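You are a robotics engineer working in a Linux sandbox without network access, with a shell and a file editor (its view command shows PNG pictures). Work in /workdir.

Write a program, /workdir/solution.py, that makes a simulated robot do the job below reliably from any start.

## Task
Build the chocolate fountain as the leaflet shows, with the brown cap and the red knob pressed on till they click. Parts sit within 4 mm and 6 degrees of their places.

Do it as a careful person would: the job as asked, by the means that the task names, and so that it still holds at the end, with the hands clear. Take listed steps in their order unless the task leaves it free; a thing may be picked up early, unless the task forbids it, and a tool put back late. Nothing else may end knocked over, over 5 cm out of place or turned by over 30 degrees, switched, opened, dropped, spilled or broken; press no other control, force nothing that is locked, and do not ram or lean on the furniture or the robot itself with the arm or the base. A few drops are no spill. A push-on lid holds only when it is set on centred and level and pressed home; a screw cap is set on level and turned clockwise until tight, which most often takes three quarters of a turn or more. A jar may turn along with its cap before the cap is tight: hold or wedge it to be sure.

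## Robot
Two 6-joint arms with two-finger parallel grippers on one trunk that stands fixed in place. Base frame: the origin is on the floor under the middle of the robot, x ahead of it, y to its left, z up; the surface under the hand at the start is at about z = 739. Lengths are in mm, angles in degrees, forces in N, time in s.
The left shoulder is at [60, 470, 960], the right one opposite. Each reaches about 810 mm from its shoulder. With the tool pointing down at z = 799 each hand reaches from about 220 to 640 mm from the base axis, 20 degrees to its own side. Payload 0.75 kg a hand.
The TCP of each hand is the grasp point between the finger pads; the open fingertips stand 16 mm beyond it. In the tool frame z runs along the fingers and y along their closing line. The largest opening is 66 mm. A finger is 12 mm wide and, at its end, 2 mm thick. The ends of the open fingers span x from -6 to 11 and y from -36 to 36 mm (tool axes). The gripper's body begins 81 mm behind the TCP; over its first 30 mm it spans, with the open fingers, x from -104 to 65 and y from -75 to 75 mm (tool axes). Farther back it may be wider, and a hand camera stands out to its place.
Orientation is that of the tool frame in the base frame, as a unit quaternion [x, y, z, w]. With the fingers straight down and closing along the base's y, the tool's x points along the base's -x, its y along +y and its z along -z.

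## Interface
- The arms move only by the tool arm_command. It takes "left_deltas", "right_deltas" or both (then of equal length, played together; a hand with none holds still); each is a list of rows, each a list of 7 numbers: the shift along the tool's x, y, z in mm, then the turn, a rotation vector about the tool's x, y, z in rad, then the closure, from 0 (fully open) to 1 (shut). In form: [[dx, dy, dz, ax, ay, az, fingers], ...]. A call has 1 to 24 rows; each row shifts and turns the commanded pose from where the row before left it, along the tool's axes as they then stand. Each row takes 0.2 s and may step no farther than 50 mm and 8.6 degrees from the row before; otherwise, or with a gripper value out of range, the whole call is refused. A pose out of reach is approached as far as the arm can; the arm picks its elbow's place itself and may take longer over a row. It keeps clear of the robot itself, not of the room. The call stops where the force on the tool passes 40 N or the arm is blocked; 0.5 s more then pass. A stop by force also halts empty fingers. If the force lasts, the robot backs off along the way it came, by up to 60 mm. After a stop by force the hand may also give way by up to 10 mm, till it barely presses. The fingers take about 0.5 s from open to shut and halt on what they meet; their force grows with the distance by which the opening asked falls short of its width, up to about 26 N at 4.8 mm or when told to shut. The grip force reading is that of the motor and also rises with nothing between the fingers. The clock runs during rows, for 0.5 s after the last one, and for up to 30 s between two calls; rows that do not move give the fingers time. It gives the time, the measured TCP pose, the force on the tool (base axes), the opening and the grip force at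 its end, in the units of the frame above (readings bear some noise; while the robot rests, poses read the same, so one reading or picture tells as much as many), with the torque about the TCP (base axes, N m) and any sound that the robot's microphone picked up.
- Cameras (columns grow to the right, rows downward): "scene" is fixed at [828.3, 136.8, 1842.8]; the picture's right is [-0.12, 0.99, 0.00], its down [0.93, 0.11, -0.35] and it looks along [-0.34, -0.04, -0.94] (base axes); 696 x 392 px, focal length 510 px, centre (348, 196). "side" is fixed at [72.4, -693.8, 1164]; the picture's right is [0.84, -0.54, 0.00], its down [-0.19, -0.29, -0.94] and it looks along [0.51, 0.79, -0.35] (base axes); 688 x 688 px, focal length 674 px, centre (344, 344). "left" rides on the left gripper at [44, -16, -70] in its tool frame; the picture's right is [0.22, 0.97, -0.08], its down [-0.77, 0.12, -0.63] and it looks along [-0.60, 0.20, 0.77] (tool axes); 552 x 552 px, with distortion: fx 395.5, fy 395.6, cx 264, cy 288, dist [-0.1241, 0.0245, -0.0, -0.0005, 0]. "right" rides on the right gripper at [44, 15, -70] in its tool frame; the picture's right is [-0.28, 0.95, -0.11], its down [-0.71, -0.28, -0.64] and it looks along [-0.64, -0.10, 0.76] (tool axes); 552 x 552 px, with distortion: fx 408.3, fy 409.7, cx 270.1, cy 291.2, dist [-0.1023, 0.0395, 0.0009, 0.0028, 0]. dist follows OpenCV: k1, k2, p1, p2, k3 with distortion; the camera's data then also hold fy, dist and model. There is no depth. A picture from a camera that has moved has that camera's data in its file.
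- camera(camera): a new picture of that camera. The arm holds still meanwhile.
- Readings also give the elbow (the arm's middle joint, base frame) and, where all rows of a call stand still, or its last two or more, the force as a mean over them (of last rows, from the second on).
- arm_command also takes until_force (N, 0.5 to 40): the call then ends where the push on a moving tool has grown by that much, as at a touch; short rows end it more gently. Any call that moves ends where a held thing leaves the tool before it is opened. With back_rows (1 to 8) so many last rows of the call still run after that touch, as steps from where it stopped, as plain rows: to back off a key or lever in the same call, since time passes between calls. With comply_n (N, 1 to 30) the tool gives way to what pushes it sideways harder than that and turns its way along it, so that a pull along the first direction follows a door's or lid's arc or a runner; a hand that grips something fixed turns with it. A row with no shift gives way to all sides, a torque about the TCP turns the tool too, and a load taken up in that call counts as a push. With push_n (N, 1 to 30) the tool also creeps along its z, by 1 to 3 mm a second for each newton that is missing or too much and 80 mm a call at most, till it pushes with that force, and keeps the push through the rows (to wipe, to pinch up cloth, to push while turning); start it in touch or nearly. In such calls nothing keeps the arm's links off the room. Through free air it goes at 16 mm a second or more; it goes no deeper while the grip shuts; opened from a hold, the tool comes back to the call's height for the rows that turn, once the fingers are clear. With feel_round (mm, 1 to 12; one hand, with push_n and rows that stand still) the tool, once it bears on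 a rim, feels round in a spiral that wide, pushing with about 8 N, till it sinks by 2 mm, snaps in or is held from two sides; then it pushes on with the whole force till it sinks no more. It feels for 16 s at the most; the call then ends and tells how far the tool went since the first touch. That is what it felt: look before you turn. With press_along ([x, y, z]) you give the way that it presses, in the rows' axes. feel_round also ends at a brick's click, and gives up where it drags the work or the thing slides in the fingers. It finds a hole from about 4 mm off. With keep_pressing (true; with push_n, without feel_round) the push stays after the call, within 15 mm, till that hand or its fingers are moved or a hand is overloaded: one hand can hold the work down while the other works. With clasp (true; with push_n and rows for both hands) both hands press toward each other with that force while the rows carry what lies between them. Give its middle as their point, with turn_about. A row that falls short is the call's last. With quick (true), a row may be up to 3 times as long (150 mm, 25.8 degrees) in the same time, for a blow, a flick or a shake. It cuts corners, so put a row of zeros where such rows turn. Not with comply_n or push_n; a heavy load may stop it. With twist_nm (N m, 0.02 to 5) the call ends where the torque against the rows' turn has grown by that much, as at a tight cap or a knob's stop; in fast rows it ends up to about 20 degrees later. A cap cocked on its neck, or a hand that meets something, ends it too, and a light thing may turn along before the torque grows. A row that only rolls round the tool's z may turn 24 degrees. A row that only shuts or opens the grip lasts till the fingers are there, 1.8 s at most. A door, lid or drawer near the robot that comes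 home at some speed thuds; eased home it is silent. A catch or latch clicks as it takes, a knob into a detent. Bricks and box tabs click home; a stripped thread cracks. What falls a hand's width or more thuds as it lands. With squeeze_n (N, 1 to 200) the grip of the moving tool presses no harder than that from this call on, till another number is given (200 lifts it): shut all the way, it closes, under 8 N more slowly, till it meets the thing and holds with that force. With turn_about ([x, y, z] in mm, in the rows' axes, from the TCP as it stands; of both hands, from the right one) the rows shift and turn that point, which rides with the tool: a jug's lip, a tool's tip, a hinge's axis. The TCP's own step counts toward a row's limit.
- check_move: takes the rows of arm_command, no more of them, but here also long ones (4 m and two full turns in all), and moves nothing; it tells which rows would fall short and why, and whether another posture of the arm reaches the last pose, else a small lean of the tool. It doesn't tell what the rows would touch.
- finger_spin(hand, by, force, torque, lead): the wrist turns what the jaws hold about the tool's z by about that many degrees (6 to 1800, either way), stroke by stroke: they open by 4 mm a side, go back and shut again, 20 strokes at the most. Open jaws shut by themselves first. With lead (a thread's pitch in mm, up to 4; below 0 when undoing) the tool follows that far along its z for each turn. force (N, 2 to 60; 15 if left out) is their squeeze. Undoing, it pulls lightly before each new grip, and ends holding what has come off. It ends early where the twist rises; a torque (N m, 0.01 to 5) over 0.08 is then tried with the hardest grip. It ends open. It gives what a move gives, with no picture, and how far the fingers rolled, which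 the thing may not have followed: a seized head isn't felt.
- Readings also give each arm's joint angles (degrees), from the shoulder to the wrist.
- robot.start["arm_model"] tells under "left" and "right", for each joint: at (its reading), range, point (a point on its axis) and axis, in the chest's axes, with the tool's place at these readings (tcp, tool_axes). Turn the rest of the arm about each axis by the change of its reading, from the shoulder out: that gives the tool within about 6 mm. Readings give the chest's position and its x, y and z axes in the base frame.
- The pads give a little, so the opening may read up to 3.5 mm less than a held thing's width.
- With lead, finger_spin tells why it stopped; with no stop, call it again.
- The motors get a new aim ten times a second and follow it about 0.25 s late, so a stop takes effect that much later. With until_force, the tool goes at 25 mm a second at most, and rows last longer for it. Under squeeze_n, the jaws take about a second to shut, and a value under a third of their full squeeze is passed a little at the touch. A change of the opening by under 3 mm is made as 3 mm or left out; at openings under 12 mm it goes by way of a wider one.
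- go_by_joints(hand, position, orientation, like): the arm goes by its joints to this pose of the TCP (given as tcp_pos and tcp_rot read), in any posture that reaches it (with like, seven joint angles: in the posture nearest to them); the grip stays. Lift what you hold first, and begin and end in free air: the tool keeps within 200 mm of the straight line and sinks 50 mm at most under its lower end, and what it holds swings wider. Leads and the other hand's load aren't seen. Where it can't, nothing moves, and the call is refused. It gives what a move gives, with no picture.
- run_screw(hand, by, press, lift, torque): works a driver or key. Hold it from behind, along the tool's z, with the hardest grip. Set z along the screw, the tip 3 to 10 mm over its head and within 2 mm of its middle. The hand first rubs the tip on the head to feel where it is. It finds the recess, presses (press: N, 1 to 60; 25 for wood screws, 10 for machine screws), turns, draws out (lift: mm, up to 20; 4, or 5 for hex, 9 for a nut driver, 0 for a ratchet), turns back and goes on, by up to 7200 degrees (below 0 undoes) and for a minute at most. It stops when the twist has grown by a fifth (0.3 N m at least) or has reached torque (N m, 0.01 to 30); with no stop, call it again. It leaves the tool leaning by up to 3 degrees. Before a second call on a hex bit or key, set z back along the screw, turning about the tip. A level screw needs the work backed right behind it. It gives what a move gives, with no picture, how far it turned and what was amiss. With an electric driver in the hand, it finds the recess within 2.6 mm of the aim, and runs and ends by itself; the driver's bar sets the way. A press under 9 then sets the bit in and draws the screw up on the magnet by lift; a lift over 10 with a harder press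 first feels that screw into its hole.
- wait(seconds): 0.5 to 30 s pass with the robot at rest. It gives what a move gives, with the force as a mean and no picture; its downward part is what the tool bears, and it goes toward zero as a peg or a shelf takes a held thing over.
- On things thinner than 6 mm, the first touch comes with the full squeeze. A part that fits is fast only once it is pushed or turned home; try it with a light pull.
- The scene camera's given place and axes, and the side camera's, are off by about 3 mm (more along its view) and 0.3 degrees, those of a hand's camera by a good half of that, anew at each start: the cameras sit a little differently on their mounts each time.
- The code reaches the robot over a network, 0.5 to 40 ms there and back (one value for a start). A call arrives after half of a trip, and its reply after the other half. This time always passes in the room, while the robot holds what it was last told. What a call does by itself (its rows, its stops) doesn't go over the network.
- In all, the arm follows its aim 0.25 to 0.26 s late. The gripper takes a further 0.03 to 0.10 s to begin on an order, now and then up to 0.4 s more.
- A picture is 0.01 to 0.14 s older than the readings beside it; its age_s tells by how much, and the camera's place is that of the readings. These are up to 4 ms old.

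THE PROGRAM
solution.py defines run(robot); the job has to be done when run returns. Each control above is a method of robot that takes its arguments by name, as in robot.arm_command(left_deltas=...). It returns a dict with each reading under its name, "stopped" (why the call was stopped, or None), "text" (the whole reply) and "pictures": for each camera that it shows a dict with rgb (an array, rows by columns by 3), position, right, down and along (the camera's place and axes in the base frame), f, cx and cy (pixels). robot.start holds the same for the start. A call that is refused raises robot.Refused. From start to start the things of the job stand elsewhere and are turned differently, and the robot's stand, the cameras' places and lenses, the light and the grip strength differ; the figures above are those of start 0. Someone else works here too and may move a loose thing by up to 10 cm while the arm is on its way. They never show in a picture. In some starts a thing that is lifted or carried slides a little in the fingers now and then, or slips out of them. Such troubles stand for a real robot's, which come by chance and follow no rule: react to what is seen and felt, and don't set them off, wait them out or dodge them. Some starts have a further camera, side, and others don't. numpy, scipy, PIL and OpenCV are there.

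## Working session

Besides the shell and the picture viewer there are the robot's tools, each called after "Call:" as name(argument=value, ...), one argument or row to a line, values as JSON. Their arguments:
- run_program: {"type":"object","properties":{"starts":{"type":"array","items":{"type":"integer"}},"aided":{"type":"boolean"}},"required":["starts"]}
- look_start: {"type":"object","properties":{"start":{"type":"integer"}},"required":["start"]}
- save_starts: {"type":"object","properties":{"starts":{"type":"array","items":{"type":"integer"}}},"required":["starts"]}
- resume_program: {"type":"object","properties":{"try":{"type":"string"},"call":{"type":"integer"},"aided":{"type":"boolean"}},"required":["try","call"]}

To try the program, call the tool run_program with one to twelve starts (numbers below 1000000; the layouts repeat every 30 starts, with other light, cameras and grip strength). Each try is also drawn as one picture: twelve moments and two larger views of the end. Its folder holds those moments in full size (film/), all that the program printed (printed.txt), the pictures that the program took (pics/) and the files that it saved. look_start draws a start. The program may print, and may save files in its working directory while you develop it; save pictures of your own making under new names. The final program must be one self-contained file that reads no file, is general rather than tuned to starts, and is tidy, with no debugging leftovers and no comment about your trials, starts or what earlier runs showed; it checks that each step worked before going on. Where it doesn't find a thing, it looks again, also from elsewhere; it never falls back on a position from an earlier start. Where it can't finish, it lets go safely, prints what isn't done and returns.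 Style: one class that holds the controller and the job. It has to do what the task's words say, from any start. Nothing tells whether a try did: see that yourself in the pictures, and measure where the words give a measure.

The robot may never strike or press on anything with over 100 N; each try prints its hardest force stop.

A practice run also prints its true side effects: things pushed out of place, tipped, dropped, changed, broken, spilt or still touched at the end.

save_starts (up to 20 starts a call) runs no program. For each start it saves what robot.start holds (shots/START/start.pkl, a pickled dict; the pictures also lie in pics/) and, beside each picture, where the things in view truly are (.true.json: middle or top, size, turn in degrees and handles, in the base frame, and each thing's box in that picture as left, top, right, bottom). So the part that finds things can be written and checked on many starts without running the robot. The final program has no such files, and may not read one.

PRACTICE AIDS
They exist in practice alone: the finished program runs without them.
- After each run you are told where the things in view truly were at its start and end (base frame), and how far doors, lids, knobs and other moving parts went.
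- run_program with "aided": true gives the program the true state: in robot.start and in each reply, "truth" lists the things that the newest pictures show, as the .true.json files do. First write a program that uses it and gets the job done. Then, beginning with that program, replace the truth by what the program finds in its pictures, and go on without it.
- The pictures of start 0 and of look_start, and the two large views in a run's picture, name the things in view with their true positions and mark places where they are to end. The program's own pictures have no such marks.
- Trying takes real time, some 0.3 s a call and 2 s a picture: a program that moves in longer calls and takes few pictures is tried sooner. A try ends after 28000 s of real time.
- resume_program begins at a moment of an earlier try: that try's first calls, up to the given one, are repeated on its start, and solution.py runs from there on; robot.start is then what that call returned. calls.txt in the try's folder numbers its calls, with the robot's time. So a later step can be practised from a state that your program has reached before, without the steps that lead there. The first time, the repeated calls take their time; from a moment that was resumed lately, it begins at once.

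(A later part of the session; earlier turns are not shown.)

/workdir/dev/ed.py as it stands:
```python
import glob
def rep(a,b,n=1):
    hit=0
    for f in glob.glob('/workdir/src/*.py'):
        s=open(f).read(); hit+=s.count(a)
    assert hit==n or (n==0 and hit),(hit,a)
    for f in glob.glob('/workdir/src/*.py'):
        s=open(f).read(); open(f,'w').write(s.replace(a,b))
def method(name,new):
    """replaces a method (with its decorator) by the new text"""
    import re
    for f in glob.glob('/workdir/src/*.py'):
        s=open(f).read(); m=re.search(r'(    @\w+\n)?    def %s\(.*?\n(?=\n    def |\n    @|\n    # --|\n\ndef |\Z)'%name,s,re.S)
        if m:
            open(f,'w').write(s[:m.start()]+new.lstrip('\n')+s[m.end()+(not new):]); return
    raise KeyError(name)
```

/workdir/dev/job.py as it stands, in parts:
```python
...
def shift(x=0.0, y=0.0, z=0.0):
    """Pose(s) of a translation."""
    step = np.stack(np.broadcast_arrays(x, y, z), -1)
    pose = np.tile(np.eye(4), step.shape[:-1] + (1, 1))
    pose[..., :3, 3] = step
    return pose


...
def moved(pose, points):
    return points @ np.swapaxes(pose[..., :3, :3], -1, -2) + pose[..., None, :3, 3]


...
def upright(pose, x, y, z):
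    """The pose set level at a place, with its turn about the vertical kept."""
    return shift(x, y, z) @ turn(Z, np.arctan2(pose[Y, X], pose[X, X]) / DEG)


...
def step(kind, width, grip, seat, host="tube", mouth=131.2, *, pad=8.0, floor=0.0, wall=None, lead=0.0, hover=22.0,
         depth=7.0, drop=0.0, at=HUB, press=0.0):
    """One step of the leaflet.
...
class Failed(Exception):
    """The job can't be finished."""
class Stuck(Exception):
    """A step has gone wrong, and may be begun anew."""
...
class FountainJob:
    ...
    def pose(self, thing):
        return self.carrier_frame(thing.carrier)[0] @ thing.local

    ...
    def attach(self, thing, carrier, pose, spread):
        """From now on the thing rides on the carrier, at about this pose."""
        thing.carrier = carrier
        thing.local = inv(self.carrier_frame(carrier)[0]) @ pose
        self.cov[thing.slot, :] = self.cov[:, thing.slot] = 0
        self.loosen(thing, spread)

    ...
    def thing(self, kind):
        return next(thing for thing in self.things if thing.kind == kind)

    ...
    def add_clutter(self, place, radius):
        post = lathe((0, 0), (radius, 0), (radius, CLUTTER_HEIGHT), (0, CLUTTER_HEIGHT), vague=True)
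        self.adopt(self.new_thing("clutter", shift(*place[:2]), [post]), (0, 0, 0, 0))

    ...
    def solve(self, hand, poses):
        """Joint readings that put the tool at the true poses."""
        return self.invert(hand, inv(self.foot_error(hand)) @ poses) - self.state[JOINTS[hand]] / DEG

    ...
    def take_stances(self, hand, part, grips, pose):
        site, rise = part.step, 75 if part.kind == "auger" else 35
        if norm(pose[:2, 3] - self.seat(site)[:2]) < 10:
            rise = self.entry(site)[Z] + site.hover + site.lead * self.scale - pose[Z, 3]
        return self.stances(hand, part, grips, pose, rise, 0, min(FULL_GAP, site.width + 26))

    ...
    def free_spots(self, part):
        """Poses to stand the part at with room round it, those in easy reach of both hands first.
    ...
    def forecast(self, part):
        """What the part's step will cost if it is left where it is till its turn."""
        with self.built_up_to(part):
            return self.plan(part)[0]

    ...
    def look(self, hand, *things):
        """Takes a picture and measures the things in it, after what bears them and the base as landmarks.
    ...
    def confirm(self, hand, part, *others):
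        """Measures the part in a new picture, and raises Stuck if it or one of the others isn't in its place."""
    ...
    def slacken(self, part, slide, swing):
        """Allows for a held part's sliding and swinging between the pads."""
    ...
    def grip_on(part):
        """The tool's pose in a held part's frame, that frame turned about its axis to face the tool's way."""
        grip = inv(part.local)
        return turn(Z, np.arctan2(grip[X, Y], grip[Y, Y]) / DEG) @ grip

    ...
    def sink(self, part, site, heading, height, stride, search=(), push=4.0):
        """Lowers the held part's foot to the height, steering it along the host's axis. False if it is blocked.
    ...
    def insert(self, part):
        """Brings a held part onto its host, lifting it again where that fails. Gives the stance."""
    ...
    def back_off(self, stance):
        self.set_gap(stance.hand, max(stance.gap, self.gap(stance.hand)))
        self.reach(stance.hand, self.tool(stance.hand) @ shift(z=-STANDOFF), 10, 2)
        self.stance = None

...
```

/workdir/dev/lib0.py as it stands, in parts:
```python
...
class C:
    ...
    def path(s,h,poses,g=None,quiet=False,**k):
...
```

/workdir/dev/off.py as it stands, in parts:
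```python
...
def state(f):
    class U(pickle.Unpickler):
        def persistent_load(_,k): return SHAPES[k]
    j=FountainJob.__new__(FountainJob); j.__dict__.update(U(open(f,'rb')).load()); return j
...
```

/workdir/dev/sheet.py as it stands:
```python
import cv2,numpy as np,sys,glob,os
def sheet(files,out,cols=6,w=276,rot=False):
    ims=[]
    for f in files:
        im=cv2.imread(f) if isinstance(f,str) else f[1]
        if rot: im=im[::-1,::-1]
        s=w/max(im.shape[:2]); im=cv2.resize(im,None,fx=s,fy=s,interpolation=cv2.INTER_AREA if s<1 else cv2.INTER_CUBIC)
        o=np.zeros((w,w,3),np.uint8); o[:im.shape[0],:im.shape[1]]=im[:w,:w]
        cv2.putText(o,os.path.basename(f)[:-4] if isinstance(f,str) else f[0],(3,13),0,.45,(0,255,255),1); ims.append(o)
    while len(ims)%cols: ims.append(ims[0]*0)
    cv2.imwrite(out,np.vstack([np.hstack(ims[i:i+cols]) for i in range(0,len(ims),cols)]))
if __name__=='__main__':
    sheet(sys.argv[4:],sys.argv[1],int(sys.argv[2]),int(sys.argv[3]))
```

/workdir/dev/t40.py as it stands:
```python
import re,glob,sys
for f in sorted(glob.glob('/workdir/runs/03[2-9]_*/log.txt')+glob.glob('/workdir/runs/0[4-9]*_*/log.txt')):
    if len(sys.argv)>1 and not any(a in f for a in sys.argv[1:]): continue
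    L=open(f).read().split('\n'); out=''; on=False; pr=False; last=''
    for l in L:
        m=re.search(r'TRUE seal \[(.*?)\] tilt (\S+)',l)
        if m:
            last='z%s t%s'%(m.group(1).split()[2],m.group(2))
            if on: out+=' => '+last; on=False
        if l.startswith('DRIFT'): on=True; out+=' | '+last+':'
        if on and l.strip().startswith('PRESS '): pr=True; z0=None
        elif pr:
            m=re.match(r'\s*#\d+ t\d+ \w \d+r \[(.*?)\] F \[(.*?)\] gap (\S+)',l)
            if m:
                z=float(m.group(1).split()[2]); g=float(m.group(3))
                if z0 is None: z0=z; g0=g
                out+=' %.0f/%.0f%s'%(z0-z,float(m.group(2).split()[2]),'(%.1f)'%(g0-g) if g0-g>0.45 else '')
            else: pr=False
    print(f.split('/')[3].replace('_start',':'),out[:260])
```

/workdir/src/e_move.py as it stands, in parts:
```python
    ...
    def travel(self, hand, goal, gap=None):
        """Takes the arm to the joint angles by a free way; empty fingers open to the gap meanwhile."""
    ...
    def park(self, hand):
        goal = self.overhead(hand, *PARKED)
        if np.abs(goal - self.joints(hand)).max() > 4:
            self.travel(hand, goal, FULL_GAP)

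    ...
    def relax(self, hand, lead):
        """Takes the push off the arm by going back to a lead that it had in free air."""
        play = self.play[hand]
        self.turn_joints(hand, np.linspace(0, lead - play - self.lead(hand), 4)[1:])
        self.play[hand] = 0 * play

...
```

Call:
run_program(
  starts=[22,24,25,19,3,5,6,10],
  aided=true,
)

```text
start 22: the program ran to its end; ended at 1120 s after 934 calls; force stops 0; side effects: none; picture: runs/037_start22/film.png
truly, at the start (base frame, mm): fountain base middle [445.0, 7.0, 781.0], turned -101.0 degrees; fountain basin middle [348.0, 234.0, 752.0], turned 153.0 degrees; shaft seal middle [426.0, 443.0, 740.0], turned 45.0 degrees; tower tube middle [561.0, 159.0, 803.0], turned 87.0 degrees; long spacer middle [569.0, 381.0, 752.0], turned 117.0 degrees; large tier middle [471.0, -238.0, 750.0], turned -13.0 degrees; short spacer middle [288.0, -390.0, 748.0], turned -73.0 degrees; medium tier middle [310.0, -206.0, 750.0], turned -17.0 degrees; short spacer middle [674.0, 287.0, 748.0], turned 85.0 degrees; small tier middle [516.0, -399.0, 750.0], turned 12.0 degrees; tower crown middle [311.0, 102.0, 748.0], turned -122.0 degrees; white auger middle [535.0, 294.0, 828.0], turned 53.0 degrees; auger guide middle [684.0, 395.0, 750.0], turned -127.0 degrees; skewer cup middle [576.0, -6.0, 770.0], turned -104.0 degrees; auger cap middle [277.0, 56.0, 746.0], turned -165.0 degrees; switch knob middle [562.0, -124.0, 744.0], turned -20.0 degrees
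truly, at the end (base frame, mm): fountain base middle [445.0, 7.0, 781.0], turned -101.0 degrees; fountain basin middle [454.0, 53.0, 816.0], turned 129.0 degrees; shaft seal middle [454.0, 54.0, 808.0], turned 3.0 degrees; tower tube middle [454.0, 53.0, 881.0], turned 72.0 degrees; large tier middle [454.0, 53.0, 851.0], turned -67.0 degrees; medium tier middle [454.0, 52.0, 889.0], turned -116.0 degrees; small tier middle [453.0, 53.0, 927.0], turned -62.0 degrees; tower crown middle [454.0, 52.0, 954.0], turned -152.0 degrees; auger guide middle [454.0, 53.0, 958.0], turned -171.0 degrees; skewer cup middle [461.0, -82.0, 780.0], turned -61.0 degrees; auger cap middle [453.0, 53.0, 989.0], turned -118.0 degrees; switch knob middle [389.0, -68.0, 768.0], turned -56.0 degrees; egg basket middle [490.0, 573.0, 783.0], turned -82.0 degrees; basket rack middle [387.0, 707.0, 758.0], turned -86.0 degrees; auger holder middle [535.0, 294.0, 765.0], turned -101.0 degrees
CHECK off 1.7 0 medium tier tilt 0.7 0 basin unseen clicks 2

start 24: the program ran to its end; ended at 1379 s after 1097 calls; force stops 0; side effects: none; picture: runs/037_start24/film.png
truly, at the start (base frame, mm): fountain base middle [464.0, 127.0, 792.0], turned -1.0 degrees; fountain basin middle [388.0, 304.0, 764.0], turned -89.0 degrees; shaft seal middle [331.0, 472.0, 753.0], turned -32.0 degrees; tower tube middle [695.0, 463.0, 813.0], turned 176.0 degrees; long spacer middle [435.0, 454.0, 764.0], turned -46.0 degrees; large tier middle [375.0, -208.0, 762.0], turned 131.0 degrees; short spacer middle [680.0, 352.0, 760.0], turned 93.0 degrees; medium tier middle [481.0, -353.0, 762.0], turned 90.0 degrees; short spacer middle [536.0, 483.0, 760.0], turned 12.0 degrees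; small tier middle [614.0, -323.0, 762.0], turned 91.0 degrees; tower crown middle [416.0, -90.0, 760.0], turned -4.0 degrees; white auger middle [528.0, 334.0, 837.0], turned -35.0 degrees; auger guide middle [294.0, 205.0, 762.0], turned 52.0 degrees; skewer cup middle [543.0, -68.0, 781.0], turned 160.0 degrees; auger cap middle [308.0, -11.0, 758.0], turned 96.0 degrees; switch knob middle [286.0, 95.0, 756.0], turned 91.0 degrees
truly, at the end (base frame, mm): fountain base middle [365.0, 12.0, 792.0], turned 22.0 degrees; fountain basin middle [323.0, -5.0, 825.0], turned -129.0 degrees; shaft seal middle [323.0, -5.0, 818.0], turned -15.0 degrees; tower tube middle [322.0, -5.0, 887.0], turned 118.0 degrees; large tier middle [322.0, -5.0, 858.0], turned 142.0 degrees; short spacer middle [323.0, -5.0, 921.0], turned 85.0 degrees; medium tier middle [322.0, -5.0, 895.0], turned 144.0 degrees; small tier middle [323.0, -5.0, 932.0], turned 141.0 degrees; tower crown middle [322.0, -6.0, 958.0], turned -32.0 degrees; auger guide middle [322.0, -6.0, 961.0], turned 85.0 degrees; skewer cup middle [427.0, 72.0, 791.0], turned 77.0 degrees; auger cap middle [322.0, -5.0, 990.0], turned 18.0 degrees; switch knob middle [454.0, 7.0, 779.0], turned 68.0 degrees; auger holder middle [528.0, 335.0, 776.0], turned -109.0 degrees; egg basket middle [495.0, 615.0, 799.0], turned -34.0 degrees; basket rack middle [326.0, 745.0, 772.0], turned -87.0 degrees
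CHECK off 1.3 0 guide tilt 0.3 0 basin unseen auger clicks 2

start 25: the program ran to its end; ended at 1085 s after 927 calls; force stops 0; side effects: none; picture: runs/037_start25/film.png
truly, at the start (base frame, mm): fountain base middle [480.0, -15.0, 780.0], turned -77.0 degrees; fountain basin middle [409.0, 242.0, 751.0], turned -85.0 degrees; shaft seal middle [486.0, 496.0, 739.0], turned 75.0 degrees; tower tube middle [568.0, 196.0, 802.0], turned 104.0 degrees; long spacer middle [547.0, 445.0, 751.0], turned -147.0 degrees; large tier middle [374.0, -258.0, 749.0], turned -108.0 degrees; short spacer middle [389.0, 504.0, 747.0], turned 143.0 degrees; medium tier middle [558.0, -268.0, 749.0], turned 53.0 degrees; short spacer middle [304.0, -411.0, 747.0], turned -107.0 degrees; small tier middle [484.0, -387.0, 749.0], turned -117.0 degrees; tower crown middle [352.0, -123.0, 747.0], turned -109.0 degrees; white auger middle [628.0, 413.0, 828.0], turned 129.0 degrees; auger guide middle [323.0, 62.0, 749.0], turned -138.0 degrees; skewer cup middle [720.0, -317.0, 769.0], turned -12.0 degrees; auger cap middle [341.0, 142.0, 745.0], turned 8.0 degrees; switch knob middle [608.0, 288.0, 743.0], turned -57.0 degrees
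truly, at the end (base frame, mm): fountain base middle [480.0, -15.0, 780.0], turned -77.0 degrees; fountain basin middle [470.0, 30.0, 815.0], turned -103.0 degrees; shaft seal middle [469.0, 31.0, 807.0], turned -11.0 degrees; tower tube middle [470.0, 31.0, 880.0], turned 92.0 degrees; large tier middle [469.0, 32.0, 850.0], turned 19.0 degrees; short spacer middle [470.0, 30.0, 915.0], turned -160.0 degrees; medium tier middle [470.0, 31.0, 888.0], turned -6.0 degrees; small tier middle [470.0, 31.0, 927.0], turned 32.0 degrees; tower crown middle [470.0, 32.0, 954.0], turned -105.0 degrees; auger guide middle [469.0, 32.0, 957.0], turned 147.0 degrees; skewer cup middle [533.0, -89.0, 779.0], turned 17.0 degrees; auger cap middle [469.0, 32.0, 988.0], turned -58.0 degrees; switch knob middle [461.0, -106.0, 767.0], turned -77.0 degrees; egg basket middle [542.0, 583.0, 784.0], turned -49.0 degrees; basket rack middle [434.0, 724.0, 759.0], turned -93.0 degrees; auger holder middle [628.0, 413.0, 764.0], turned -94.0 degrees
The basin: it is not where it was.
CHECK off 1.5 0 short spacer tilt 1.2 2 small tier unseen clicks 2

start 19: the program ran to its end; ended at 1103 s after 904 calls; force stops 0; side effects: none; picture: runs/037_start19/film.png
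truly, at the start (base frame, mm): fountain base middle [406.0, 114.0, 789.0], turned -64.0 degrees; fountain basin middle [327.0, 315.0, 762.0], turned -69.0 degrees; shaft seal middle [466.0, 533.0, 751.0], turned -156.0 degrees; tower tube middle [595.0, 352.0, 810.0], turned -118.0 degrees; long spacer middle [349.0, -277.0, 762.0], turned 67.0 degrees; large tier middle [576.0, -204.0, 760.0], turned -123.0 degrees; short spacer middle [382.0, 473.0, 758.0], turned 170.0 degrees; medium tier middle [365.0, -138.0, 760.0], turned -13.0 degrees; short spacer middle [244.0, 608.0, 758.0], turned -131.0 degrees; small tier middle [466.0, -296.0, 760.0], turned 16.0 degrees; tower crown middle [600.0, 506.0, 758.0], turned -20.0 degrees; white auger middle [473.0, 328.0, 833.0], turned 129.0 degrees; auger guide middle [275.0, 111.0, 760.0], turned 172.0 degrees; skewer cup middle [587.0, -311.0, 779.0], turned 109.0 degrees; auger cap middle [279.0, 4.0, 756.0], turned 110.0 degrees; switch knob middle [247.0, 213.0, 754.0], turned 179.0 degrees
truly, at the end (base frame, mm): fountain base middle [406.0, 114.0, 789.0], turned -64.0 degrees; fountain basin middle [388.0, 154.0, 822.0], turned -75.0 degrees; tower tube middle [388.0, 155.0, 882.0], turned -94.0 degrees; long spacer middle [387.0, 156.0, 839.0], turned -25.0 degrees; large tier middle [388.0, 155.0, 854.0], turned -38.0 degrees; medium tier middle [388.0, 155.0, 889.0], turned 20.0 degrees; short spacer middle [388.0, 154.0, 915.0], turned 133.0 degrees; small tier middle [388.0, 155.0, 925.0], turned 162.0 degrees; tower crown middle [388.0, 155.0, 951.0], turned -64.0 degrees; auger guide middle [388.0, 154.0, 954.0], turned -26.0 degrees; skewer cup middle [469.0, 57.0, 788.0], turned 140.0 degrees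; auger cap middle [387.0, 154.0, 982.0], turned 137.0 degrees; switch knob middle [407.0, 27.0, 777.0], turned 67.0 degrees; auger holder middle [473.0, 328.0, 774.0], turned -69.0 degrees; egg basket middle [445.0, 697.0, 791.0], turned -111.0 degrees; egg basket middle [518.0, 650.0, 791.0], turned 89.0 degrees
The knob: the knob is not where it was.
CHECK off 2.4 0 long spacer tilt 1.9 1 medium tier unseen clicks 2

start 3: the program ran to its end; ended at 1220 s after 998 calls; force stops 0; side effects: none; picture: runs/037_start3/film.png
truly, at the start (base frame, mm): fountain base middle [450.0, 20.0, 775.0], turned -78.0 degrees; fountain basin middle [342.0, 251.0, 748.0], turned 1.0 degrees; shaft seal middle [452.0, 440.0, 737.0], turned 172.0 degrees; tower tube middle [617.0, 322.0, 795.0], turned 1.0 degrees; long spacer middle [380.0, 362.0, 748.0], turned 56.0 degrees; large tier middle [590.0, -291.0, 746.0], turned -143.0 degrees; short spacer middle [534.0, 263.0, 744.0], turned -106.0 degrees; medium tier middle [444.0, -261.0, 746.0], turned 15.0 degrees; short spacer middle [460.0, 182.0, 744.0], turned -73.0 degrees; small tier middle [586.0, -424.0, 746.0], turned -168.0 degrees; tower crown middle [477.0, -399.0, 744.0], turned -168.0 degrees; white auger middle [580.0, 182.0, 819.0], turned -29.0 degrees; auger guide middle [512.0, 363.0, 746.0], turned -19.0 degrees; skewer cup middle [717.0, -384.0, 765.0], turned -83.0 degrees; auger cap middle [313.0, -93.0, 742.0], turned 44.0 degrees; switch knob middle [576.0, 92.0, 740.0], turned -93.0 degrees
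truly, at the end (base frame, mm): fountain base middle [422.0, 48.0, 775.0], turned -72.0 degrees; fountain basin middle [408.0, 90.0, 808.0], turned 20.0 degrees; shaft seal middle [408.0, 91.0, 800.0], turned -141.0 degrees; tower tube middle [409.0, 90.0, 868.0], turned -27.0 degrees; large tier middle [409.0, 90.0, 840.0], turned -48.0 degrees; medium tier middle [409.0, 89.0, 876.0], turned 168.0 degrees; short spacer middle [409.0, 90.0, 901.0], turned -51.0 degrees; small tier middle [409.0, 90.0, 912.0], turned -36.0 degrees; tower crown middle [409.0, 89.0, 937.0], turned -5.0 degrees; auger guide middle [409.0, 89.0, 940.0], turned -118.0 degrees; skewer cup middle [477.0, -17.0, 774.0], turned -51.0 degrees; auger cap middle [409.0, 89.0, 968.0], turned 88.0 degrees; switch knob middle [411.0, -38.0, 763.0], turned -122.0 degrees; basket rack middle [336.0, 659.0, 757.0], turned -86.0 degrees; egg basket middle [502.0, 516.0, 782.0], turned -143.0 degrees; egg basket middle [526.0, 599.0, 782.0], turned 112.0 degrees
The base: the cap is not where it was.
CHECK off 1.6 0 medium tier tilt 1.0 1 seal unseen clicks 2

start 5: the program ran to its end; ended at 1294 s after 1040 calls; force stops 0; side effects: none; picture: runs/037_start5/film.png
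truly, at the start (base frame, mm): fountain base middle [460.0, -32.0, 778.0], turned -80.0 degrees; fountain basin middle [385.0, 193.0, 751.0], turned -75.0 degrees; shaft seal middle [343.0, 382.0, 739.0], turned -23.0 degrees; tower tube middle [575.0, 191.0, 800.0], turned -140.0 degrees; long spacer middle [663.0, -337.0, 751.0], turned -166.0 degrees; large tier middle [357.0, -277.0, 748.0], turned 149.0 degrees; short spacer middle [406.0, 335.0, 746.0], turned -99.0 degrees; medium tier middle [445.0, -416.0, 748.0], turned -177.0 degrees; short spacer middle [476.0, 441.0, 746.0], turned 42.0 degrees; small tier middle [475.0, -240.0, 748.0], turned 121.0 degrees; tower crown middle [617.0, 316.0, 747.0], turned -25.0 degrees; white auger middle [732.0, 416.0, 824.0], turned 39.0 degrees; auger guide middle [332.0, 9.0, 749.0], turned 0.0 degrees; skewer cup middle [499.0, -325.0, 768.0], turned -40.0 degrees; auger cap middle [574.0, -51.0, 744.0], turned -82.0 degrees; switch knob middle [320.0, -149.0, 743.0], turned 166.0 degrees
truly, at the end (base frame, mm): fountain base middle [441.0, -12.0, 778.0], turned -77.0 degrees; fountain basin middle [431.0, 34.0, 812.0], turned -104.0 degrees; shaft seal middle [430.0, 32.0, 804.0], turned -145.0 degrees; tower tube middle [430.0, 33.0, 874.0], turned -159.0 degrees; long spacer middle [431.0, 33.0, 830.0], turned -87.0 degrees; large tier middle [430.0, 34.0, 845.0], turned -111.0 degrees; medium tier middle [430.0, 33.0, 882.0], turned 114.0 degrees; short spacer middle [430.0, 33.0, 908.0], turned -58.0 degrees; small tier middle [430.0, 33.0, 919.0], turned -128.0 degrees; tower crown middle [429.0, 34.0, 945.0], turned -72.0 degrees; auger guide middle [431.0, 34.0, 948.0], turned -105.0 degrees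; skewer cup middle [490.0, -83.0, 778.0], turned 8.0 degrees; auger cap middle [430.0, 34.0, 978.0], turned -31.0 degrees; switch knob middle [421.0, -99.0, 766.0], turned -130.0 degrees; basket rack middle [322.0, 678.0, 757.0], turned -81.0 degrees; egg basket middle [487.0, 555.0, 782.0], turned -95.0 degrees
The basin: the base is not where it was.
The short spacer: it hasn't pressed the seal home.
The short spacer: the short spacer is not where it was.
CHECK off 2.4 1 crown tilt 1.1 1 medium tier unseen clicks 2

start 6: the program ran to its end; ended at 1132 s after 937 calls; force stops 0; side effects: none; picture: runs/037_start6/film.png
truly, at the start (base frame, mm): fountain base middle [473.0, -55.0, 777.0], turned -97.0 degrees; fountain basin middle [393.0, 255.0, 748.0], turned -95.0 degrees; shaft seal middle [432.0, 500.0, 736.0], turned 135.0 degrees; tower tube middle [549.0, 437.0, 799.0], turned 33.0 degrees; long spacer middle [616.0, 296.0, 748.0], turned -94.0 degrees; large tier middle [370.0, -285.0, 746.0], turned -73.0 degrees; short spacer middle [356.0, -433.0, 744.0], turned 109.0 degrees; medium tier middle [512.0, -268.0, 746.0], turned 15.0 degrees; short spacer middle [408.0, 379.0, 744.0], turned -85.0 degrees; small tier middle [491.0, -379.0, 746.0], turned -159.0 degrees; tower crown middle [692.0, 204.0, 744.0], turned 88.0 degrees; white auger middle [560.0, 152.0, 824.0], turned 56.0 degrees; auger guide middle [345.0, 68.0, 746.0], turned 51.0 degrees; skewer cup middle [623.0, -337.0, 766.0], turned 24.0 degrees; auger cap middle [351.0, -15.0, 742.0], turned -154.0 degrees; switch knob middle [311.0, -78.0, 740.0], turned -163.0 degrees
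truly, at the end (base frame, mm): fountain base middle [473.0, -55.0, 777.0], turned -97.0 degrees; fountain basin middle [478.0, -9.0, 812.0], turned -63.0 degrees; shaft seal middle [478.0, -8.0, 804.0], turned -11.0 degrees; tower tube middle [478.0, -7.0, 877.0], turned -23.0 degrees; large tier middle [477.0, -7.0, 846.0], turned 27.0 degrees; short spacer middle [478.0, -7.0, 911.0], turned -106.0 degrees; medium tier middle [478.0, -7.0, 884.0], turned 119.0 degrees; small tier middle [478.0, -7.0, 923.0], turned -7.0 degrees; tower crown middle [478.0, -8.0, 950.0], turned 98.0 degrees; auger guide middle [478.0, -9.0, 953.0], turned 60.0 degrees; skewer cup middle [498.0, -143.0, 776.0], turned 59.0 degrees; auger cap middle [478.0, -8.0, 984.0], turned -128.0 degrees; switch knob middle [424.0, -134.0, 764.0], turned 169.0 degrees; basket rack middle [386.0, 691.0, 754.0], turned -93.0 degrees; egg basket middle [540.0, 543.0, 777.0], turned -137.0 degrees
CHECK off 2.0 0 large tier tilt 1.3 0 basin unseen clicks 2

start 10: the program ran to its end; ended at 1271 s after 1052 calls; force stops 0; side effects: none; picture: runs/037_start10/film.png
truly, at the start (base frame, mm): fountain base middle [427.0, 14.0, 785.0], turned -90.0 degrees; fountain basin middle [393.0, 235.0, 757.0], turned -104.0 degrees; shaft seal middle [602.0, 310.0, 746.0], turned -18.0 degrees; tower tube middle [591.0, 169.0, 806.0], turned -91.0 degrees; long spacer middle [652.0, 267.0, 757.0], turned 7.0 degrees; large tier middle [545.0, -262.0, 755.0], turned -87.0 degrees; short spacer middle [440.0, 393.0, 753.0], turned -12.0 degrees; medium tier middle [335.0, -230.0, 755.0], turned -7.0 degrees; short spacer middle [396.0, 439.0, 753.0], turned -29.0 degrees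; small tier middle [500.0, -393.0, 755.0], turned -130.0 degrees; tower crown middle [362.0, -385.0, 753.0], turned -100.0 degrees; white auger middle [795.0, 403.0, 830.0], turned 5.0 degrees; auger guide middle [304.0, -99.0, 755.0], turned -167.0 degrees; skewer cup middle [744.0, -364.0, 774.0], turned -69.0 degrees; auger cap middle [530.0, -92.0, 751.0], turned -161.0 degrees; switch knob middle [431.0, -291.0, 749.0], turned 124.0 degrees
truly, at the end (base frame, mm): fountain base middle [427.0, 14.0, 785.0], turned -90.0 degrees; fountain basin middle [426.0, 59.0, 818.0], turned -99.0 degrees; tower tube middle [426.0, 61.0, 881.0], turned -110.0 degrees; long spacer middle [427.0, 60.0, 837.0], turned -160.0 degrees; large tier middle [427.0, 60.0, 852.0], turned 20.0 degrees; short spacer middle [426.0, 62.0, 914.0], turned 22.0 degrees; medium tier middle [427.0, 61.0, 889.0], turned 128.0 degrees; small tier middle [426.0, 63.0, 926.0], turned 35.0 degrees; tower crown middle [426.0, 62.0, 952.0], turned 33.0 degrees; auger guide middle [425.0, 61.0, 955.0], turned 176.0 degrees; skewer cup middle [458.0, -66.0, 784.0], turned 51.0 degrees; auger cap middle [426.0, 61.0, 984.0], turned 145.0 degrees; switch knob middle [388.0, -67.0, 772.0], turned -178.0 degrees; egg basket middle [508.0, 560.0, 789.0], turned -82.0 degrees; basket rack middle [417.0, 687.0, 764.0], turned -68.0 degrees; egg basket middle [596.0, 546.0, 789.0], turned 31.0 degrees
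The short spacer: it hasn't pressed the seal home.
The short spacer: it hasn't pressed the seal home.
CHECK off 3.6 2 small tier tilt 3.6 2 small tier unseen clicks 2
```

```bash
cd /workdir; python3 dev/sum.py 037 | cut -c1-900; python3 dev/t40.py 037
```

```text
037_start10:. |sea@89?P drift@134JJbP? <187 drift it hasn't pressed the seal home> set_down@187b drift@201JJJbP? <256 drift it hasn't pressed the seal home> set_down@256b drift@273JJJJbP set_down@327b.............
037_start19: set_down@56b. |sea@116?P drift@156JJbP set_down@208b............ |kno@836 <837 MOVED switch knob [325. -3. 756.] [276. 59. 754.] 0> LOSE @839 knob <839 take the knob is not where it was> locate@839 <840 MOVED switch knob [275. 60. 754.] [271. 66. 754.] 0>.
037_start22:. |sea@91?P drift@133JJbP set_down@192b........ |aug@650 SLID....
037_start24: set_down@53b draw_base@66 set_down@109b draw_base@123 <137 MOVED switch knob [286. 95. 756.] [282. 93. 756.] 0> <138 MOVED switch knob [282. 93. 756.] [277. 91. 756.] 0> <139 MOVED switch knob [277. 91. 756.] [273. 90. 756.] 0> <140 MOVED switch knob [273. 90. 756.] [269. 89. 756.] 0> |bas@147 set_down@205b set_down@229b draw_base@243 <260 MOVED fountain basin [370. 36. 825.] [367. 31. 825.] 0> <262 MOVED fountain basin [365. 28. 825.] [362. 24. 825.] 0> <263 MOVED fountain basin [362. 24. 825.] [359. 21. 825.] 0> <264 MOVED fountain basin [359. 21. 825.] [356. 18. 825.] 0> <267 MOVED fountain basin [351. 13. 825.] [347. 10. 825.] 0> <268 MOVED fountain basin [347. 10. 825.] [344. 7. 825.] 0> <269 MOVED fountain basin [344. 7. 825.] [340. 5. 825.] 0> <270 MOVED fountain basin [340. 5. 825.] [335. 2. 825.] 0> <272 MOVED fountain basin [332. 1. 825.] [327. -2. 825.] 0> <273 MO
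037_start25: |bas@42 <43 MOVED fountain basin [409. 242. 751.] [443. 275. 751.] 0> LOSE @45 basin it is not <45 take it is not where it was> locate@45 <45 MOVED fountain basin [443. 275. 751.] [449. 281. 751.] 0> <47 MOVED fountain basin [451. 282. 751.] [472. 304. 751.] 0>. |sea@97?P drift@140JJbP set_down@199b............ |kno@840 set_down@856bJP(snap)
037_start3: set_down@55b draw_base@70 <70 MOVED auger cap [313. -93. 742.] [373. -87. 742.] 0> LOSE @72 cap <72 take the cap is not where it was> locate@72 draw_base@80 set_down@122b. |sea@180?P drift@221JJbP set_down@273b........... |cup@862JJJb MISSJJb.
037_start5: <43 MOVED fountain base [460. -32. 778.] [440. -12. 778.] 0> set_down@53b |bas@67 LOSE @70 base the base i <70 take the base is not where it was> locate@70. |sea@114?P drift@155JJJbP? <209 drift it hasn't pressed the seal home> set_down@209b drift@224JJbP set_down@276bb LOSE @289 short spacer <289 set_down the short spacer is not where it was> <289 drift the short spacer is not where it was> locate@289 drift@295P set_down@343b............ |kno@978JJJJbP(snap)
037_start6:. |sea@119?P drift@158JJbP set_down@212b |tub@228JJJJ............
037:10  | z83.7 t4: 0/14 1/16 => z77.7 t9 | z77.7 t9: 0/12 1/12 3/16 6/17 7/19(0.5) 9/22(0.5) 9/5(0.5) => z71.7 t11 | z71.7 t11: 0/12 1/14 4/16 5/18 5/20 6/21 6/8 => z66.6 t2
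037:19  | z85.5 t0: 0/7 2/8 4/13 4/16 4/18 4/20 4/24 4/7 => z65.8 t0
037:22  | z82.8 t7: 0/7 0/10 3/11 => z65.5 t0
037:24  | z84. t2: 0/10 1/13 2/14 => z65.9 t1
037:25  | z85. t2: 0/6 1/8 => z65.7 t0
037:3  | z84.3 t4: 0/16 2/14 => z66.7 t2
037:5  | z85.7 t4: 0/8 1/11 4/12 9/12(0.8) 10/16(0.8) 10/19(0.8) 11/22(0.8) 12/5(0.8) => z74.6 t13 | z74.6 t13: 0/8 2/11 3/15 5/17 6/22 6/8 => z66.6 t1 | z66.6 t1: 0/2 0/5 0/7 0/12 0/11 0/14 1/15 1/18 1/18 1/20 1/23 1/0 => z65.6 t0
037:6  | z85.2 t2: 0/11 1/11 => z65.8 t0
```

```bash
cd /workdir; awk '/THREAD/{c++} c==3' runs/037_start10/log.txt | sed -n 10,48p | grep -v " look " | cut -c1-110; python3 dev/lg.py 037:5 274 295 | cut -c1-700
```

```text
  -> sink True
    aim [-1.8  1.5] [-0.8 -0.4  0. ] over entry 2.2 seat 20.4
  SINK @170 short spacer short spacer -51 818.32 6 (1.50, 2.00)
    aim [-1.8  1.5] [-0.8 -0.4  0. ] over entry 2.2 seat 20.4
   #171 t223 l 4r [429.2  55.8 858.5] F [ 3.7 -3.8  9.6] gap 45.2 32.6   
    aim [-1.7  1.4] [-0.4 -0.1 -0. ] over entry 0.4 seat 18.5
   #172 t224 l 1r [428.8  56.1 858.5] F [-1.1  2.2  5. ] gap 44.9 33.2   
    aim [-1.3  1. ] [-0.5 -0.1 -0.1] over entry 0.4 seat 18.5
   #173 t225 l 3r [428.9  56.1 858.3] F [ 2.9 -3.1 12.3] gap 44.9 33.1   
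    aim [-1.5  1.1] [-0.3  0.1 -0. ] over entry 0.2 seat 18.3
   #174 t226 l 1r [428.9  56.2 858.3] F [ 2.8 -2.9 14. ] gap 44.9 32.2   
  JIGGLE @174 left [421.8  58.2 833.6] 1.50
   #175 t229 l 16r [428.8  56.3 858.1] F [-1.1  1.2 11.3] gap 44.9 32.7   
    aim [-1.3  1. ] [-0.  -0.1  0. ] over entry -0.1 seat 18.0
   #176 t230 l 1r [428.8  56.2 858.1] F [ 1.  -0.3 10.3] gap 44.9 33.0   
  JIGGLE @176 left [421.6  58.3 833.4] 2.00
   #177 t235 l 24r [428.5  56.8 857.8] F [-0.1  1.6  9.4] gap 44.9 32.7   
    aim [-0.9  0.6] [-0.1 -0.2 -0.1] over entry -0.4 seat 17.8
  -> sink False
  PRESS @177 left [423.3  56.5 835.9] [ 5.9  0.1 24. ] 0 21.00
   #178 t237 l 3r [428.5  56.7 857.8] F [ 2.8 -1.2 13.7] gap 44.9 32.3   
   #179 t238 l 3r [428.6  56.6 857. ] F [ 5.1 -5.6 16.2] gap 44.9 32.4   
  MOVED shaft seal [426.  60. 828.] [426.  60. 823.] 9
   #180 t239 l 3r [426.9  58.4 851.1] F [ 2.1 -1.6 16. ] gap 43.8 28.9   
   #181 t240 l 3r [426.7  58.5 851.1] F [ 0.4 -0.8  7.2] gap 43.8 28.9   
  -> thread True
   #182 t241 l 3r [426.5  58.6 851.2] F [-5.8  5.6  2.6] gap 43.8 28.9   
  REACH @182 left [421.3  58.4 869.9] 4
   #183 t242 l 3r [425.3  59.2 857. ] F [ 0.2  0.1 -4.4] gap 43.8 29.1   
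   #184 t243 l 2r [426.1  58.  870. ] F [-0.8  0.9 -3.7] gap 43.8 28.5   
  SEATED @185 seal (right, left)
  LIKELIEST @187 seal ((base, [420.7  58.  805.8], (1.20, 1.50, 1.50, 0)), (base, [420.5  58.6 823.9], (1.50, 
  -> likeliest 0.88
  -> seated False
 #274 r: spacer 0.87 #275 l:  #276 r:  -> likeliest 0.77 -> seated True
TRUE seal [1.3 -0.4 66.6] tilt 1 yaw 5 est [-0.2 -0.2 65.4] tilt 1.2
SET_DOWN @276 short spacer [331.6 -62.8 734.3] #280 r: spacer 0.90; block 0.88 (43.5|-2.4,4.) (58.5|-70.1,13.1) -> sink False (58.5|-70.1,13.1) (78.4|-2.5,21.) -> sink False #289 r: spacer BAD 0.34 sp5 su21 [1.6 10. -0.] [0. 0.]
LOSE @289 short spacer
STUCK in set_down the short spacer is not where it was
STUCK in drift the short spacer is not where it was
LOCATE @289 short spacer #290 l:  #291 r:  #293 r:  #295 r:  -> likeliest 0.86
DRIFT @295 short spacer
TAKE @295 short spacer hand=right cost=0.09 drop=0.00 heading=30 rise=35 gap=66.00 tilt=23
```

```bash
cd /workdir; grep -h "TRUE tube" runs/03[457]_*/log.txt | awk 'NR%3==0' | cut -c1-90 | head -30;  python3 dev/lg.py 037:3 875 925 | cut -c1-900
```

```text
  TRUE tube [ 0.1  0.8 75.3] tilt 0 yaw 30 est [ 0.2  0.  74.9] tilt 0.1
  TRUE tube [ 0.8 -0.3 75.6] tilt 1 yaw 1 est [ 0.3 -0.5 74.6] tilt 0.6
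  TRUE tube [-0.5 -0.  75.6] tilt 0 yaw 11 est [ 0.  -0.2 74.9] tilt 0.1
  TRUE tube [-0.6  0.9 75.5] tilt 0 yaw 24 est [-0.2  0.5 74.6] tilt 0.0
  TRUE tube [ 0.9 -0.4 75.3] tilt 0 yaw 32 est [ 0.2  0.3 74.7] tilt 0.4
  TRUE tube [-0.3  0.6 74.9] tilt 0 yaw 11 est [-0.2 -0.2 75.1] tilt 0.2
  TRUE tube [-0.8 -0.5 75.2] tilt 0 yaw 28 est [-0.4 -0.8 75.1] tilt 0.2
  TRUE tube [-0.1 -1.6 75.6] tilt 1 yaw 26 est [-0.5 -0.9 75. ] tilt 1.1
  TRUE tube [-0.7 -1.1 75.2] tilt 0 yaw 5 est [-0.6 -0.9 74.3] tilt 0.4
  TRUE tube [-0.8  0.9 75.6] tilt 0 yaw 30 est [-1.1  0.2 74.8] tilt 0.1
  TRUE tube [ 1.5 -0.3 75.5] tilt 0 yaw 25 est [ 0.2  0.2 74.5] tilt 0.2
  TRUE tube [ 1.4  0.3 75.6] tilt 0 yaw 6 est [-0.   0.3 74.8] tilt 0.1
  TRUE tube [ 0.5 -0.3 75.4] tilt 0 yaw 20 est [-1.  -0.4 74.8] tilt 0.2
  TRUE tube [ 0.4  0.6 74.6] tilt 0 yaw 24 est [ 0.2 -0.5 74.8] tilt 0.3
  TRUE tube [ 1.1  0.2 75.2] tilt 0 yaw 3 est [ 0.6  0.1 75.1] tilt 0.2
  TRUE tube [-1.1  1.1 75.1] tilt 0 yaw 0 est [-0.6  0.7 75. ] tilt 0.1
  TRUE tube [-1.   0.4 75.2] tilt 2 yaw 17 est [-1.2  0.5 75.4] tilt 2.1
  TRUE tube [ 0.4  0.3 75.6] tilt 0 yaw 6 est [-0.6  0.3 74.8] tilt 0.1
  TRUE tube [-0.1 -0.7 75.1] tilt 0 yaw 29 est [-0.4 -0.  74.6] tilt 0.0
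  TRUE tube [-0.9  0.  74.7] tilt 0 yaw 24 est [-0.   0.2 75. ] tilt 0.2
  TRUE tube [ 0.7  0.7 75.4] tilt 0 yaw 25 est [ 0.3  0.2 75.1] tilt 0.3
  TRUE tube [ 1.7 -1.1 76.4] tilt 2 yaw 9 est [ 0.1 -1.7 76.1] tilt 1.8
  TRUE tube [ 0.3 -0.4 75.2] tilt 0 yaw 27 est [-0.2 -0.5 74.5] tilt 0.1
  TRUE tube [-0.8 -1.  75.7] tilt 0 yaw 2 est [-1.  -0.7 74.8] tilt 0.1
 #875 r: cup 0.81
TRUE cup [250.5 -380.5 40.9] tilt 0 yaw 25 est [249.9 -380.7 41.1] tilt 0.9
PUT @875 cup #877 r: cup 0.78 #879 l: cup 0.91 #880 r: cup 0.78 (20.6|-0.,4.6) (15.8|-1.3,1.3) (12.4|0.1,0.7) #883 l: cup 0.90 #884 r: cup 0.75 (12.3|0.,0.8) (10.8|-0.4,0.3) (8.0|-0.4,0.8) (6.8|-0.1,0.4) #888 l: cup 0.86 #889 r: cup 0.79 (6.8|-0.1,0.3) (8.7|1.,-0.4) J (8.6|-0.3,-0.8) J (8.9|-0.5,-0.5) J (7.9|1.2,1.1) (7.9|-0.7,-1.4) -> sink False #899 l: cup 0.94 #900 r: cup 0.78 -> thread False #905 r: cup 0.78 #907 l: cup 0.92 #908 r: cup 0.78 (25.0|3.7,4.1) (25.2|-0.5,-0.7) (20.9|-0.9,-1.3) (14.9|-0.4,-0.4) (14.0|-0.8,-0.5) #913 l: cup 0.85 #914 r: cup 0.76 (13.9|-0.9,-0.4) (10.7|-0.2,-0.4) (8.6|-0.8,-0.4) (5.1|-0.1,1.) #918 l: cup 0.88 #919 r: cup 0.71 -> likeliest 0.74 (5.1|-0.2,0.9) (2.4|-0.5,0.7) (-0.8|0.4,0.) (-2.5|0.3,0.4) (-5.0|0.2,0.5) (-6.3|-0.3,-0.1) #925 l: cup -
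```

```bash
cd /workdir; n=$(grep -n "SET_DOWN @276" runs/037_start5/log.txt | cut -d: -f1); sed -n "$n,$((n+26))p" runs/037_start5/log.txt | cut -c1-260;  n=$(grep -n "THREAD @889" runs/037_start3/log.txt | cut -d: -f1); sed -n "$n,$((n+20))p" runs/037_start3/log.txt | cut -c1-130; grep "TRAVEL @875" runs/037_start3/log.txt
```

```text
SET_DOWN @276 short spacer [331.6 -62.8 734.3]
  TRAVEL @276 left [ -8.3 -29.7 127.6  -0.1  82.4  -7. ] 66.00
   #277 t383 l 13r [ 256.1  436.8 1015.1] F [ 2.7 -1.4  0.9] gap 65.6 0.2   
  TRAVEL @277 right [ 58.   30.5 102.8 -10.5  27.6  25.5]
   #278 t388 r 24r [334.  -71.4 809.9] F [-2.3 -4.5  1.5] gap 43.6 31.2   
   #279 t389 r 1r [335.7 -68.7 803.7] F [-1.4 -4.4  1.3] gap 43.6 30.6   
   #280 look r: base 0.79 sh0.31 sp1 su1 [ 0.1 -0.1  0.4] [-0.  0.]; short spacer 0.90 sh1.00 sp4 su0 [-0.2 -0.   0. ] [-0.1 -0.1]; block 0.88 sh0.14 sp1 su0 [ 0.3 -0.3 -0.1] [-0. -0.]
  SINK @280 short spacer short spacer -159 744.27 12 push=8
    aim [-2.4  4. ] [  0.6   0.3 158.7] over entry 43.5 seat 43.5
   #281 t395 r 24r [352.8 -65.5 807. ] F [ 2.6  4.4 -2.3] gap 43.6 30.9   
   #282 t399 r 21r [394.  -82.8 816.6] F [ 2.2  2.7 -4.3] gap 43.6 31.0   
    aim [-70.1  13.1] [-28.6  11.2  92.2] over entry 58.5 seat 58.5
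  -> sink False
  SINK @282 short spacer short spacer -159 714.27 3 push=3
    aim [-70.1  13.1] [-28.6  11.2  92.2] over entry 58.5 seat 58.5
   #283 t405 r 24r [366.5 -81.1 821.9] F [-0.2  1.6 -2.6] gap 43.6 30.9   
   #284 t410 r 24r [339.2 -88.4 834.9] F [-0.6 -0.5 -2.7] gap 43.6 31.4   
   #285 t412 r 6r [331.8 -90.5 840.2] F [-0.2  0.6 -3.4] gap 43.6 30.9   
    aim [-2.5 21. ] [-20.2   1.3  45.9] over entry 78.4 seat 78.4
  -> sink False
   #286 t413 r 3r [332.4 -90.3 839.4] F [ 2.9  2.2 -0.7] gap 43.6 30.6   
   #287 t414 r 2r [331.7 -91.  838.6] F [ 2.   3.  -0.8] gap 65.6 0.1   
  REACH @287 right [ 338.4 -116.1  883.6] 10 2
   #288 t416 r 7r [ 337.1 -117.7  884.6] F [ 3.7  3.  -2.1] gap 65.6 0.1   
   #289 look r: base 0.92 sh0.14 sp1 su1 [-0.5 -0.5  0.1] [-0.1  0. ]; short spacer BAD 0.34 sh0.60 sp5 su21 [ 1.6 10.  -0. ] [0. 0.]
  LOSE @289 short spacer 
  STUCK in set_down the short spacer is not where it was
  THREAD @889 cup hand=right cost=0.02 drop=0.00 heading=54 rise=34.49 gap=54 tilt=30
  SINK @889 cup cup 54 747.76 2.50 (1.50, 2.50, 3.50)
    aim [-0.1  0.3] [-1.6  1.9  0.9] over entry 6.8 seat 19.3
   #890 t1081 r 4r [475.7 -18.6 830. ] F [-4.4 -5.   0.3] gap 37.4 25.8   
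    aim [ 1.  -0.4] [-1.3  1.6  0.4] over entry 8.7 seat 21.2
   #891 t1082 r 1r [477.  -18.1 829.8] F [-4.8 -5.1  1.1] gap 37.4 26.8   
  JIGGLE @891 right [470.2 -17.7 763.5] 1.50
   #892 t1086 r 16r [477.5 -17.  829.9] F [-1.4 -1.4  0.8] gap 37.4 25.5   
    aim [-0.3 -0.8] [-0.4  0.8  0.6] over entry 8.6 seat 21.1
   #893 t1086 r 1r [477.  -17.7 829.8] F [-4.4 -5.9  0.6] gap 37.4 26.0   
  JIGGLE @893 right [471.4 -17.4 763.4] 2.50
   #894 t1092 r 24r [477.9 -17.1 830.2] F [-3.  -2.5  0.6] gap 37.4 25.9   
    aim [-0.5 -0.5] [-0.2  0.6  0.9] over entry 8.9 seat 21.4
   #895 t1092 r 1r [477.9 -17.1 830.2] F [-3.2 -4.1  0.9] gap 37.4 25.8   
  JIGGLE @895 right [471.7 -17.7 763.7] 3.50
   #896 t1098 r 24r [479. -16. 831.] F [-2.6 -2.4  0.1] gap 37.4 25.9   
   #897 t1100 r 8r [476.7 -17.8 829.1] F [-5.1 -4.8 -1.1] gap 37.4 26.0   
    aim [1.2 1.1] [0.5 0.1 0.5] over entry 7.9 seat 20.4
   #898 t1101 r 3r [478.3 -16.1 829.2] F [-1.5 -2.6  1. ] gap 37.4 25.9   
    aim [-0.7 -1.4] [-0.2  0.5  0.8] over entry 7.9 seat 20.4
  -> sink False
  TRAVEL @875 right [ 45.2  41.6  74.5  11.4  33.4 -14.3] 54
```

```bash
cd /workdir; grep "DRAW_BASE\|MAKE_ROOM\|SET_DOWN\|TAKE.* base" runs/037_start24/log.txt | cut -c1-110; grep "MOVED fountain basin" runs/037_start24/log.txt | sed -n '1p;$p' | cut -c1-100; cat > tmp/q.py <<'E'
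import sys,re; sys.path.insert(0,'dev')
from off import *
d='runs/037_start24'
for n in re.findall(r'(?:DRAW_BASE|MAKE_ROOM|INSTALL) @(\d+)',open(d+'/log.txt').read())[:8]:
    j=state(f'{d}/ck/{n}.pkl'); P=j.pose(j.thing('base')); print(n,P[:2,3],np.degrees(np.arctan2(P[1,0],P[0,0])).round(),[p.kind for p in j.parts[-2:]],[round(j.forecast(p),1) for p in j.parts[-2:]])
E
export OMP_NUM_THREADS=1; python3 tmp/q.py
```

```text
MAKE_ROOM @42
SET_DOWN @53 cap [330.  -40.  745.6]
DRAW_BASE @66 base [432.3  69.  745.6]
TAKE @66 base hand=right cost=4.40 gap=56 rise=0
SET_DOWN @109 cap [330.  -80.  747.1]
DRAW_BASE @123 base [413.4  39.4 747.1]
TAKE @123 base hand=right cost=1.94 gap=56 rise=0
MAKE_ROOM @191
SET_DOWN @205 cap [ 330.  -120.   746.8]
SET_DOWN @229 crown [ 490.  -180.   746.9]
DRAW_BASE @243 base [364.4   5.8 746.8]
TAKE @243 base hand=right cost=2.37 gap=56 rise=0
SET_DOWN @372 short spacer [538.4 480.1 747. ]
  MOVED fountain basin [370.  36. 825.] [367.  31. 825.] 0
  MOVED fountain basin [327.  -2. 825.] [323.  -5. 825.] 0
42 [464.8  125.25] -1.0 ['cup', 'knob'] [np.float64(2.5), np.float64(inf)]
66 [464.63 125.05] -1.0 ['cup', 'knob'] [np.float64(2.5), np.float64(inf)]
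123 [434.99  76.13] 8.0 ['cup', 'knob'] [np.float64(5.3), np.float64(inf)]
147 [413.9   47.07] 17.0 ['cup', 'knob'] [np.float64(3.0), np.float64(inf)]
191 [414.2   47.56] 17.0 ['knob', 'cup'] [np.float64(inf), np.float64(3.0)]
243 [414.28  47.6 ] 17.0 ['knob', 'cup'] [np.float64(inf), np.float64(3.0)]
278 [365.59   6.92] 17.0 ['knob', 'cup'] [np.float64(5.2), np.float64(1.6)]
388 [363.48   9.79] 22.0 ['knob', 'cup'] [np.float64(2.3), np.float64(1.6)]
```

```bash
cd /workdir; cat > tmp/e.py <<'E'
import sys; sys.path.insert(0,'dev')
from ed import *
method('set_down','''
    def set_down(self, part, *wished):
        """Stands a held part on the first spot that its hand gets to: a wished one, or else a free one."""
        hand, grip = part.carrier, self.grip_on(part)
        overhang = max(0, 2 - moved(grip, FINGER_SILHOUETTE)[:, Z].min())
        self.park(OTHER[hand])
        for spot in [*wished, *self.free_spots(part)]:
            stance, = self.take_stances(hand, part, grip[None], shift(*spot[:3, 3] + (0, 0, overhang)))
            with suppress(NoWay):
                if np.isfinite(stance.cost):
                    self.travel(hand, self.solve(hand, shift(z=stance.rise) @ stance.tool))
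                    break
        else:
            raise Failed("it can't be set down as it is held")
        self.stance = stance
        self.slacken(part, 1, 2)
        self.look(hand, part, self.thing("block"))
        site = step(part.kind, 0, 0, 0, "base", 0, at=(inv(self.pose(self.thing("base"))) @ spot)[:2, 3] / self.scale)
        lead = self.lead(hand)
        self.sink(part, site, stance.heading, spot[Z, 3] + overhang + 10, 12, (1.5, 2.5), push=8)
        self.sink(part, site, stance.heading, spot[Z, 3] - 20, 3, push=3)
        self.relax(hand, lead)
        pose = self.pose(part)
        if pose[Z, 3] > spot[Z, 3] + overhang + 15:
            self.add_clutter(spot[:3, 3], 10)
            raise Stuck("its spot is taken")
        self.attach(part, None, upright(pose, *pose[:2, 3], spot[Z, 3]), (2, 0, 0, 0))
        self.back_off(stance)
        self.confirm(hand, part)
''')
E
sed -n '/def relax/,/def nudge/p' src/e_move.py; grep -n "self.relax\|self.lead(" src/*.py
```

```text
    def relax(self, hand, lead):
        """Takes the push off the arm by going back to a lead that it had in free air."""
        play = self.play[hand]
        self.turn_joints(hand, np.linspace(0, lead - play - self.lead(hand), 4)[1:])
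        self.play[hand] = 0 * play

    def nudge(self, hand, step, rotation, point, pace=10.0):
src/e_move.py:72:        self.turn_joints(hand, np.linspace(0, lead - play - self.lead(hand), 4)[1:])
src/e_move.py:110:        lead, play = self.lead(hand), self.play[hand]
src/e_move.py:118:            lag = self.jacobian(hand, here)[:3] @ (self.lead(hand) - self.play[hand] - lead + play)
src/e_move.py:120:                self.relax(hand, lead)
src/f_job.py:155:        lead, clicks, gap, height = self.lead(hand), self.clicks, self.gap(hand), np.inf
src/f_job.py:161:            at_end = (self.joints(hand) + self.lead(hand) > JOINT_END - 0.2).any()
src/f_job.py:171:        self.relax(hand, lead)
src/f_job.py:271:                lead = self.lead(hand)
src/f_job.py:273:                self.relax(hand, lead)
src/f_job.py:364:        lead = self.lead(hand)
src/f_job.py:366:        self.relax(hand, lead)
src/f_job.py:444:        tool, lead = self.tool(hand), self.lead(hand)
src/f_job.py:451:        self.relax(hand, lead)
```

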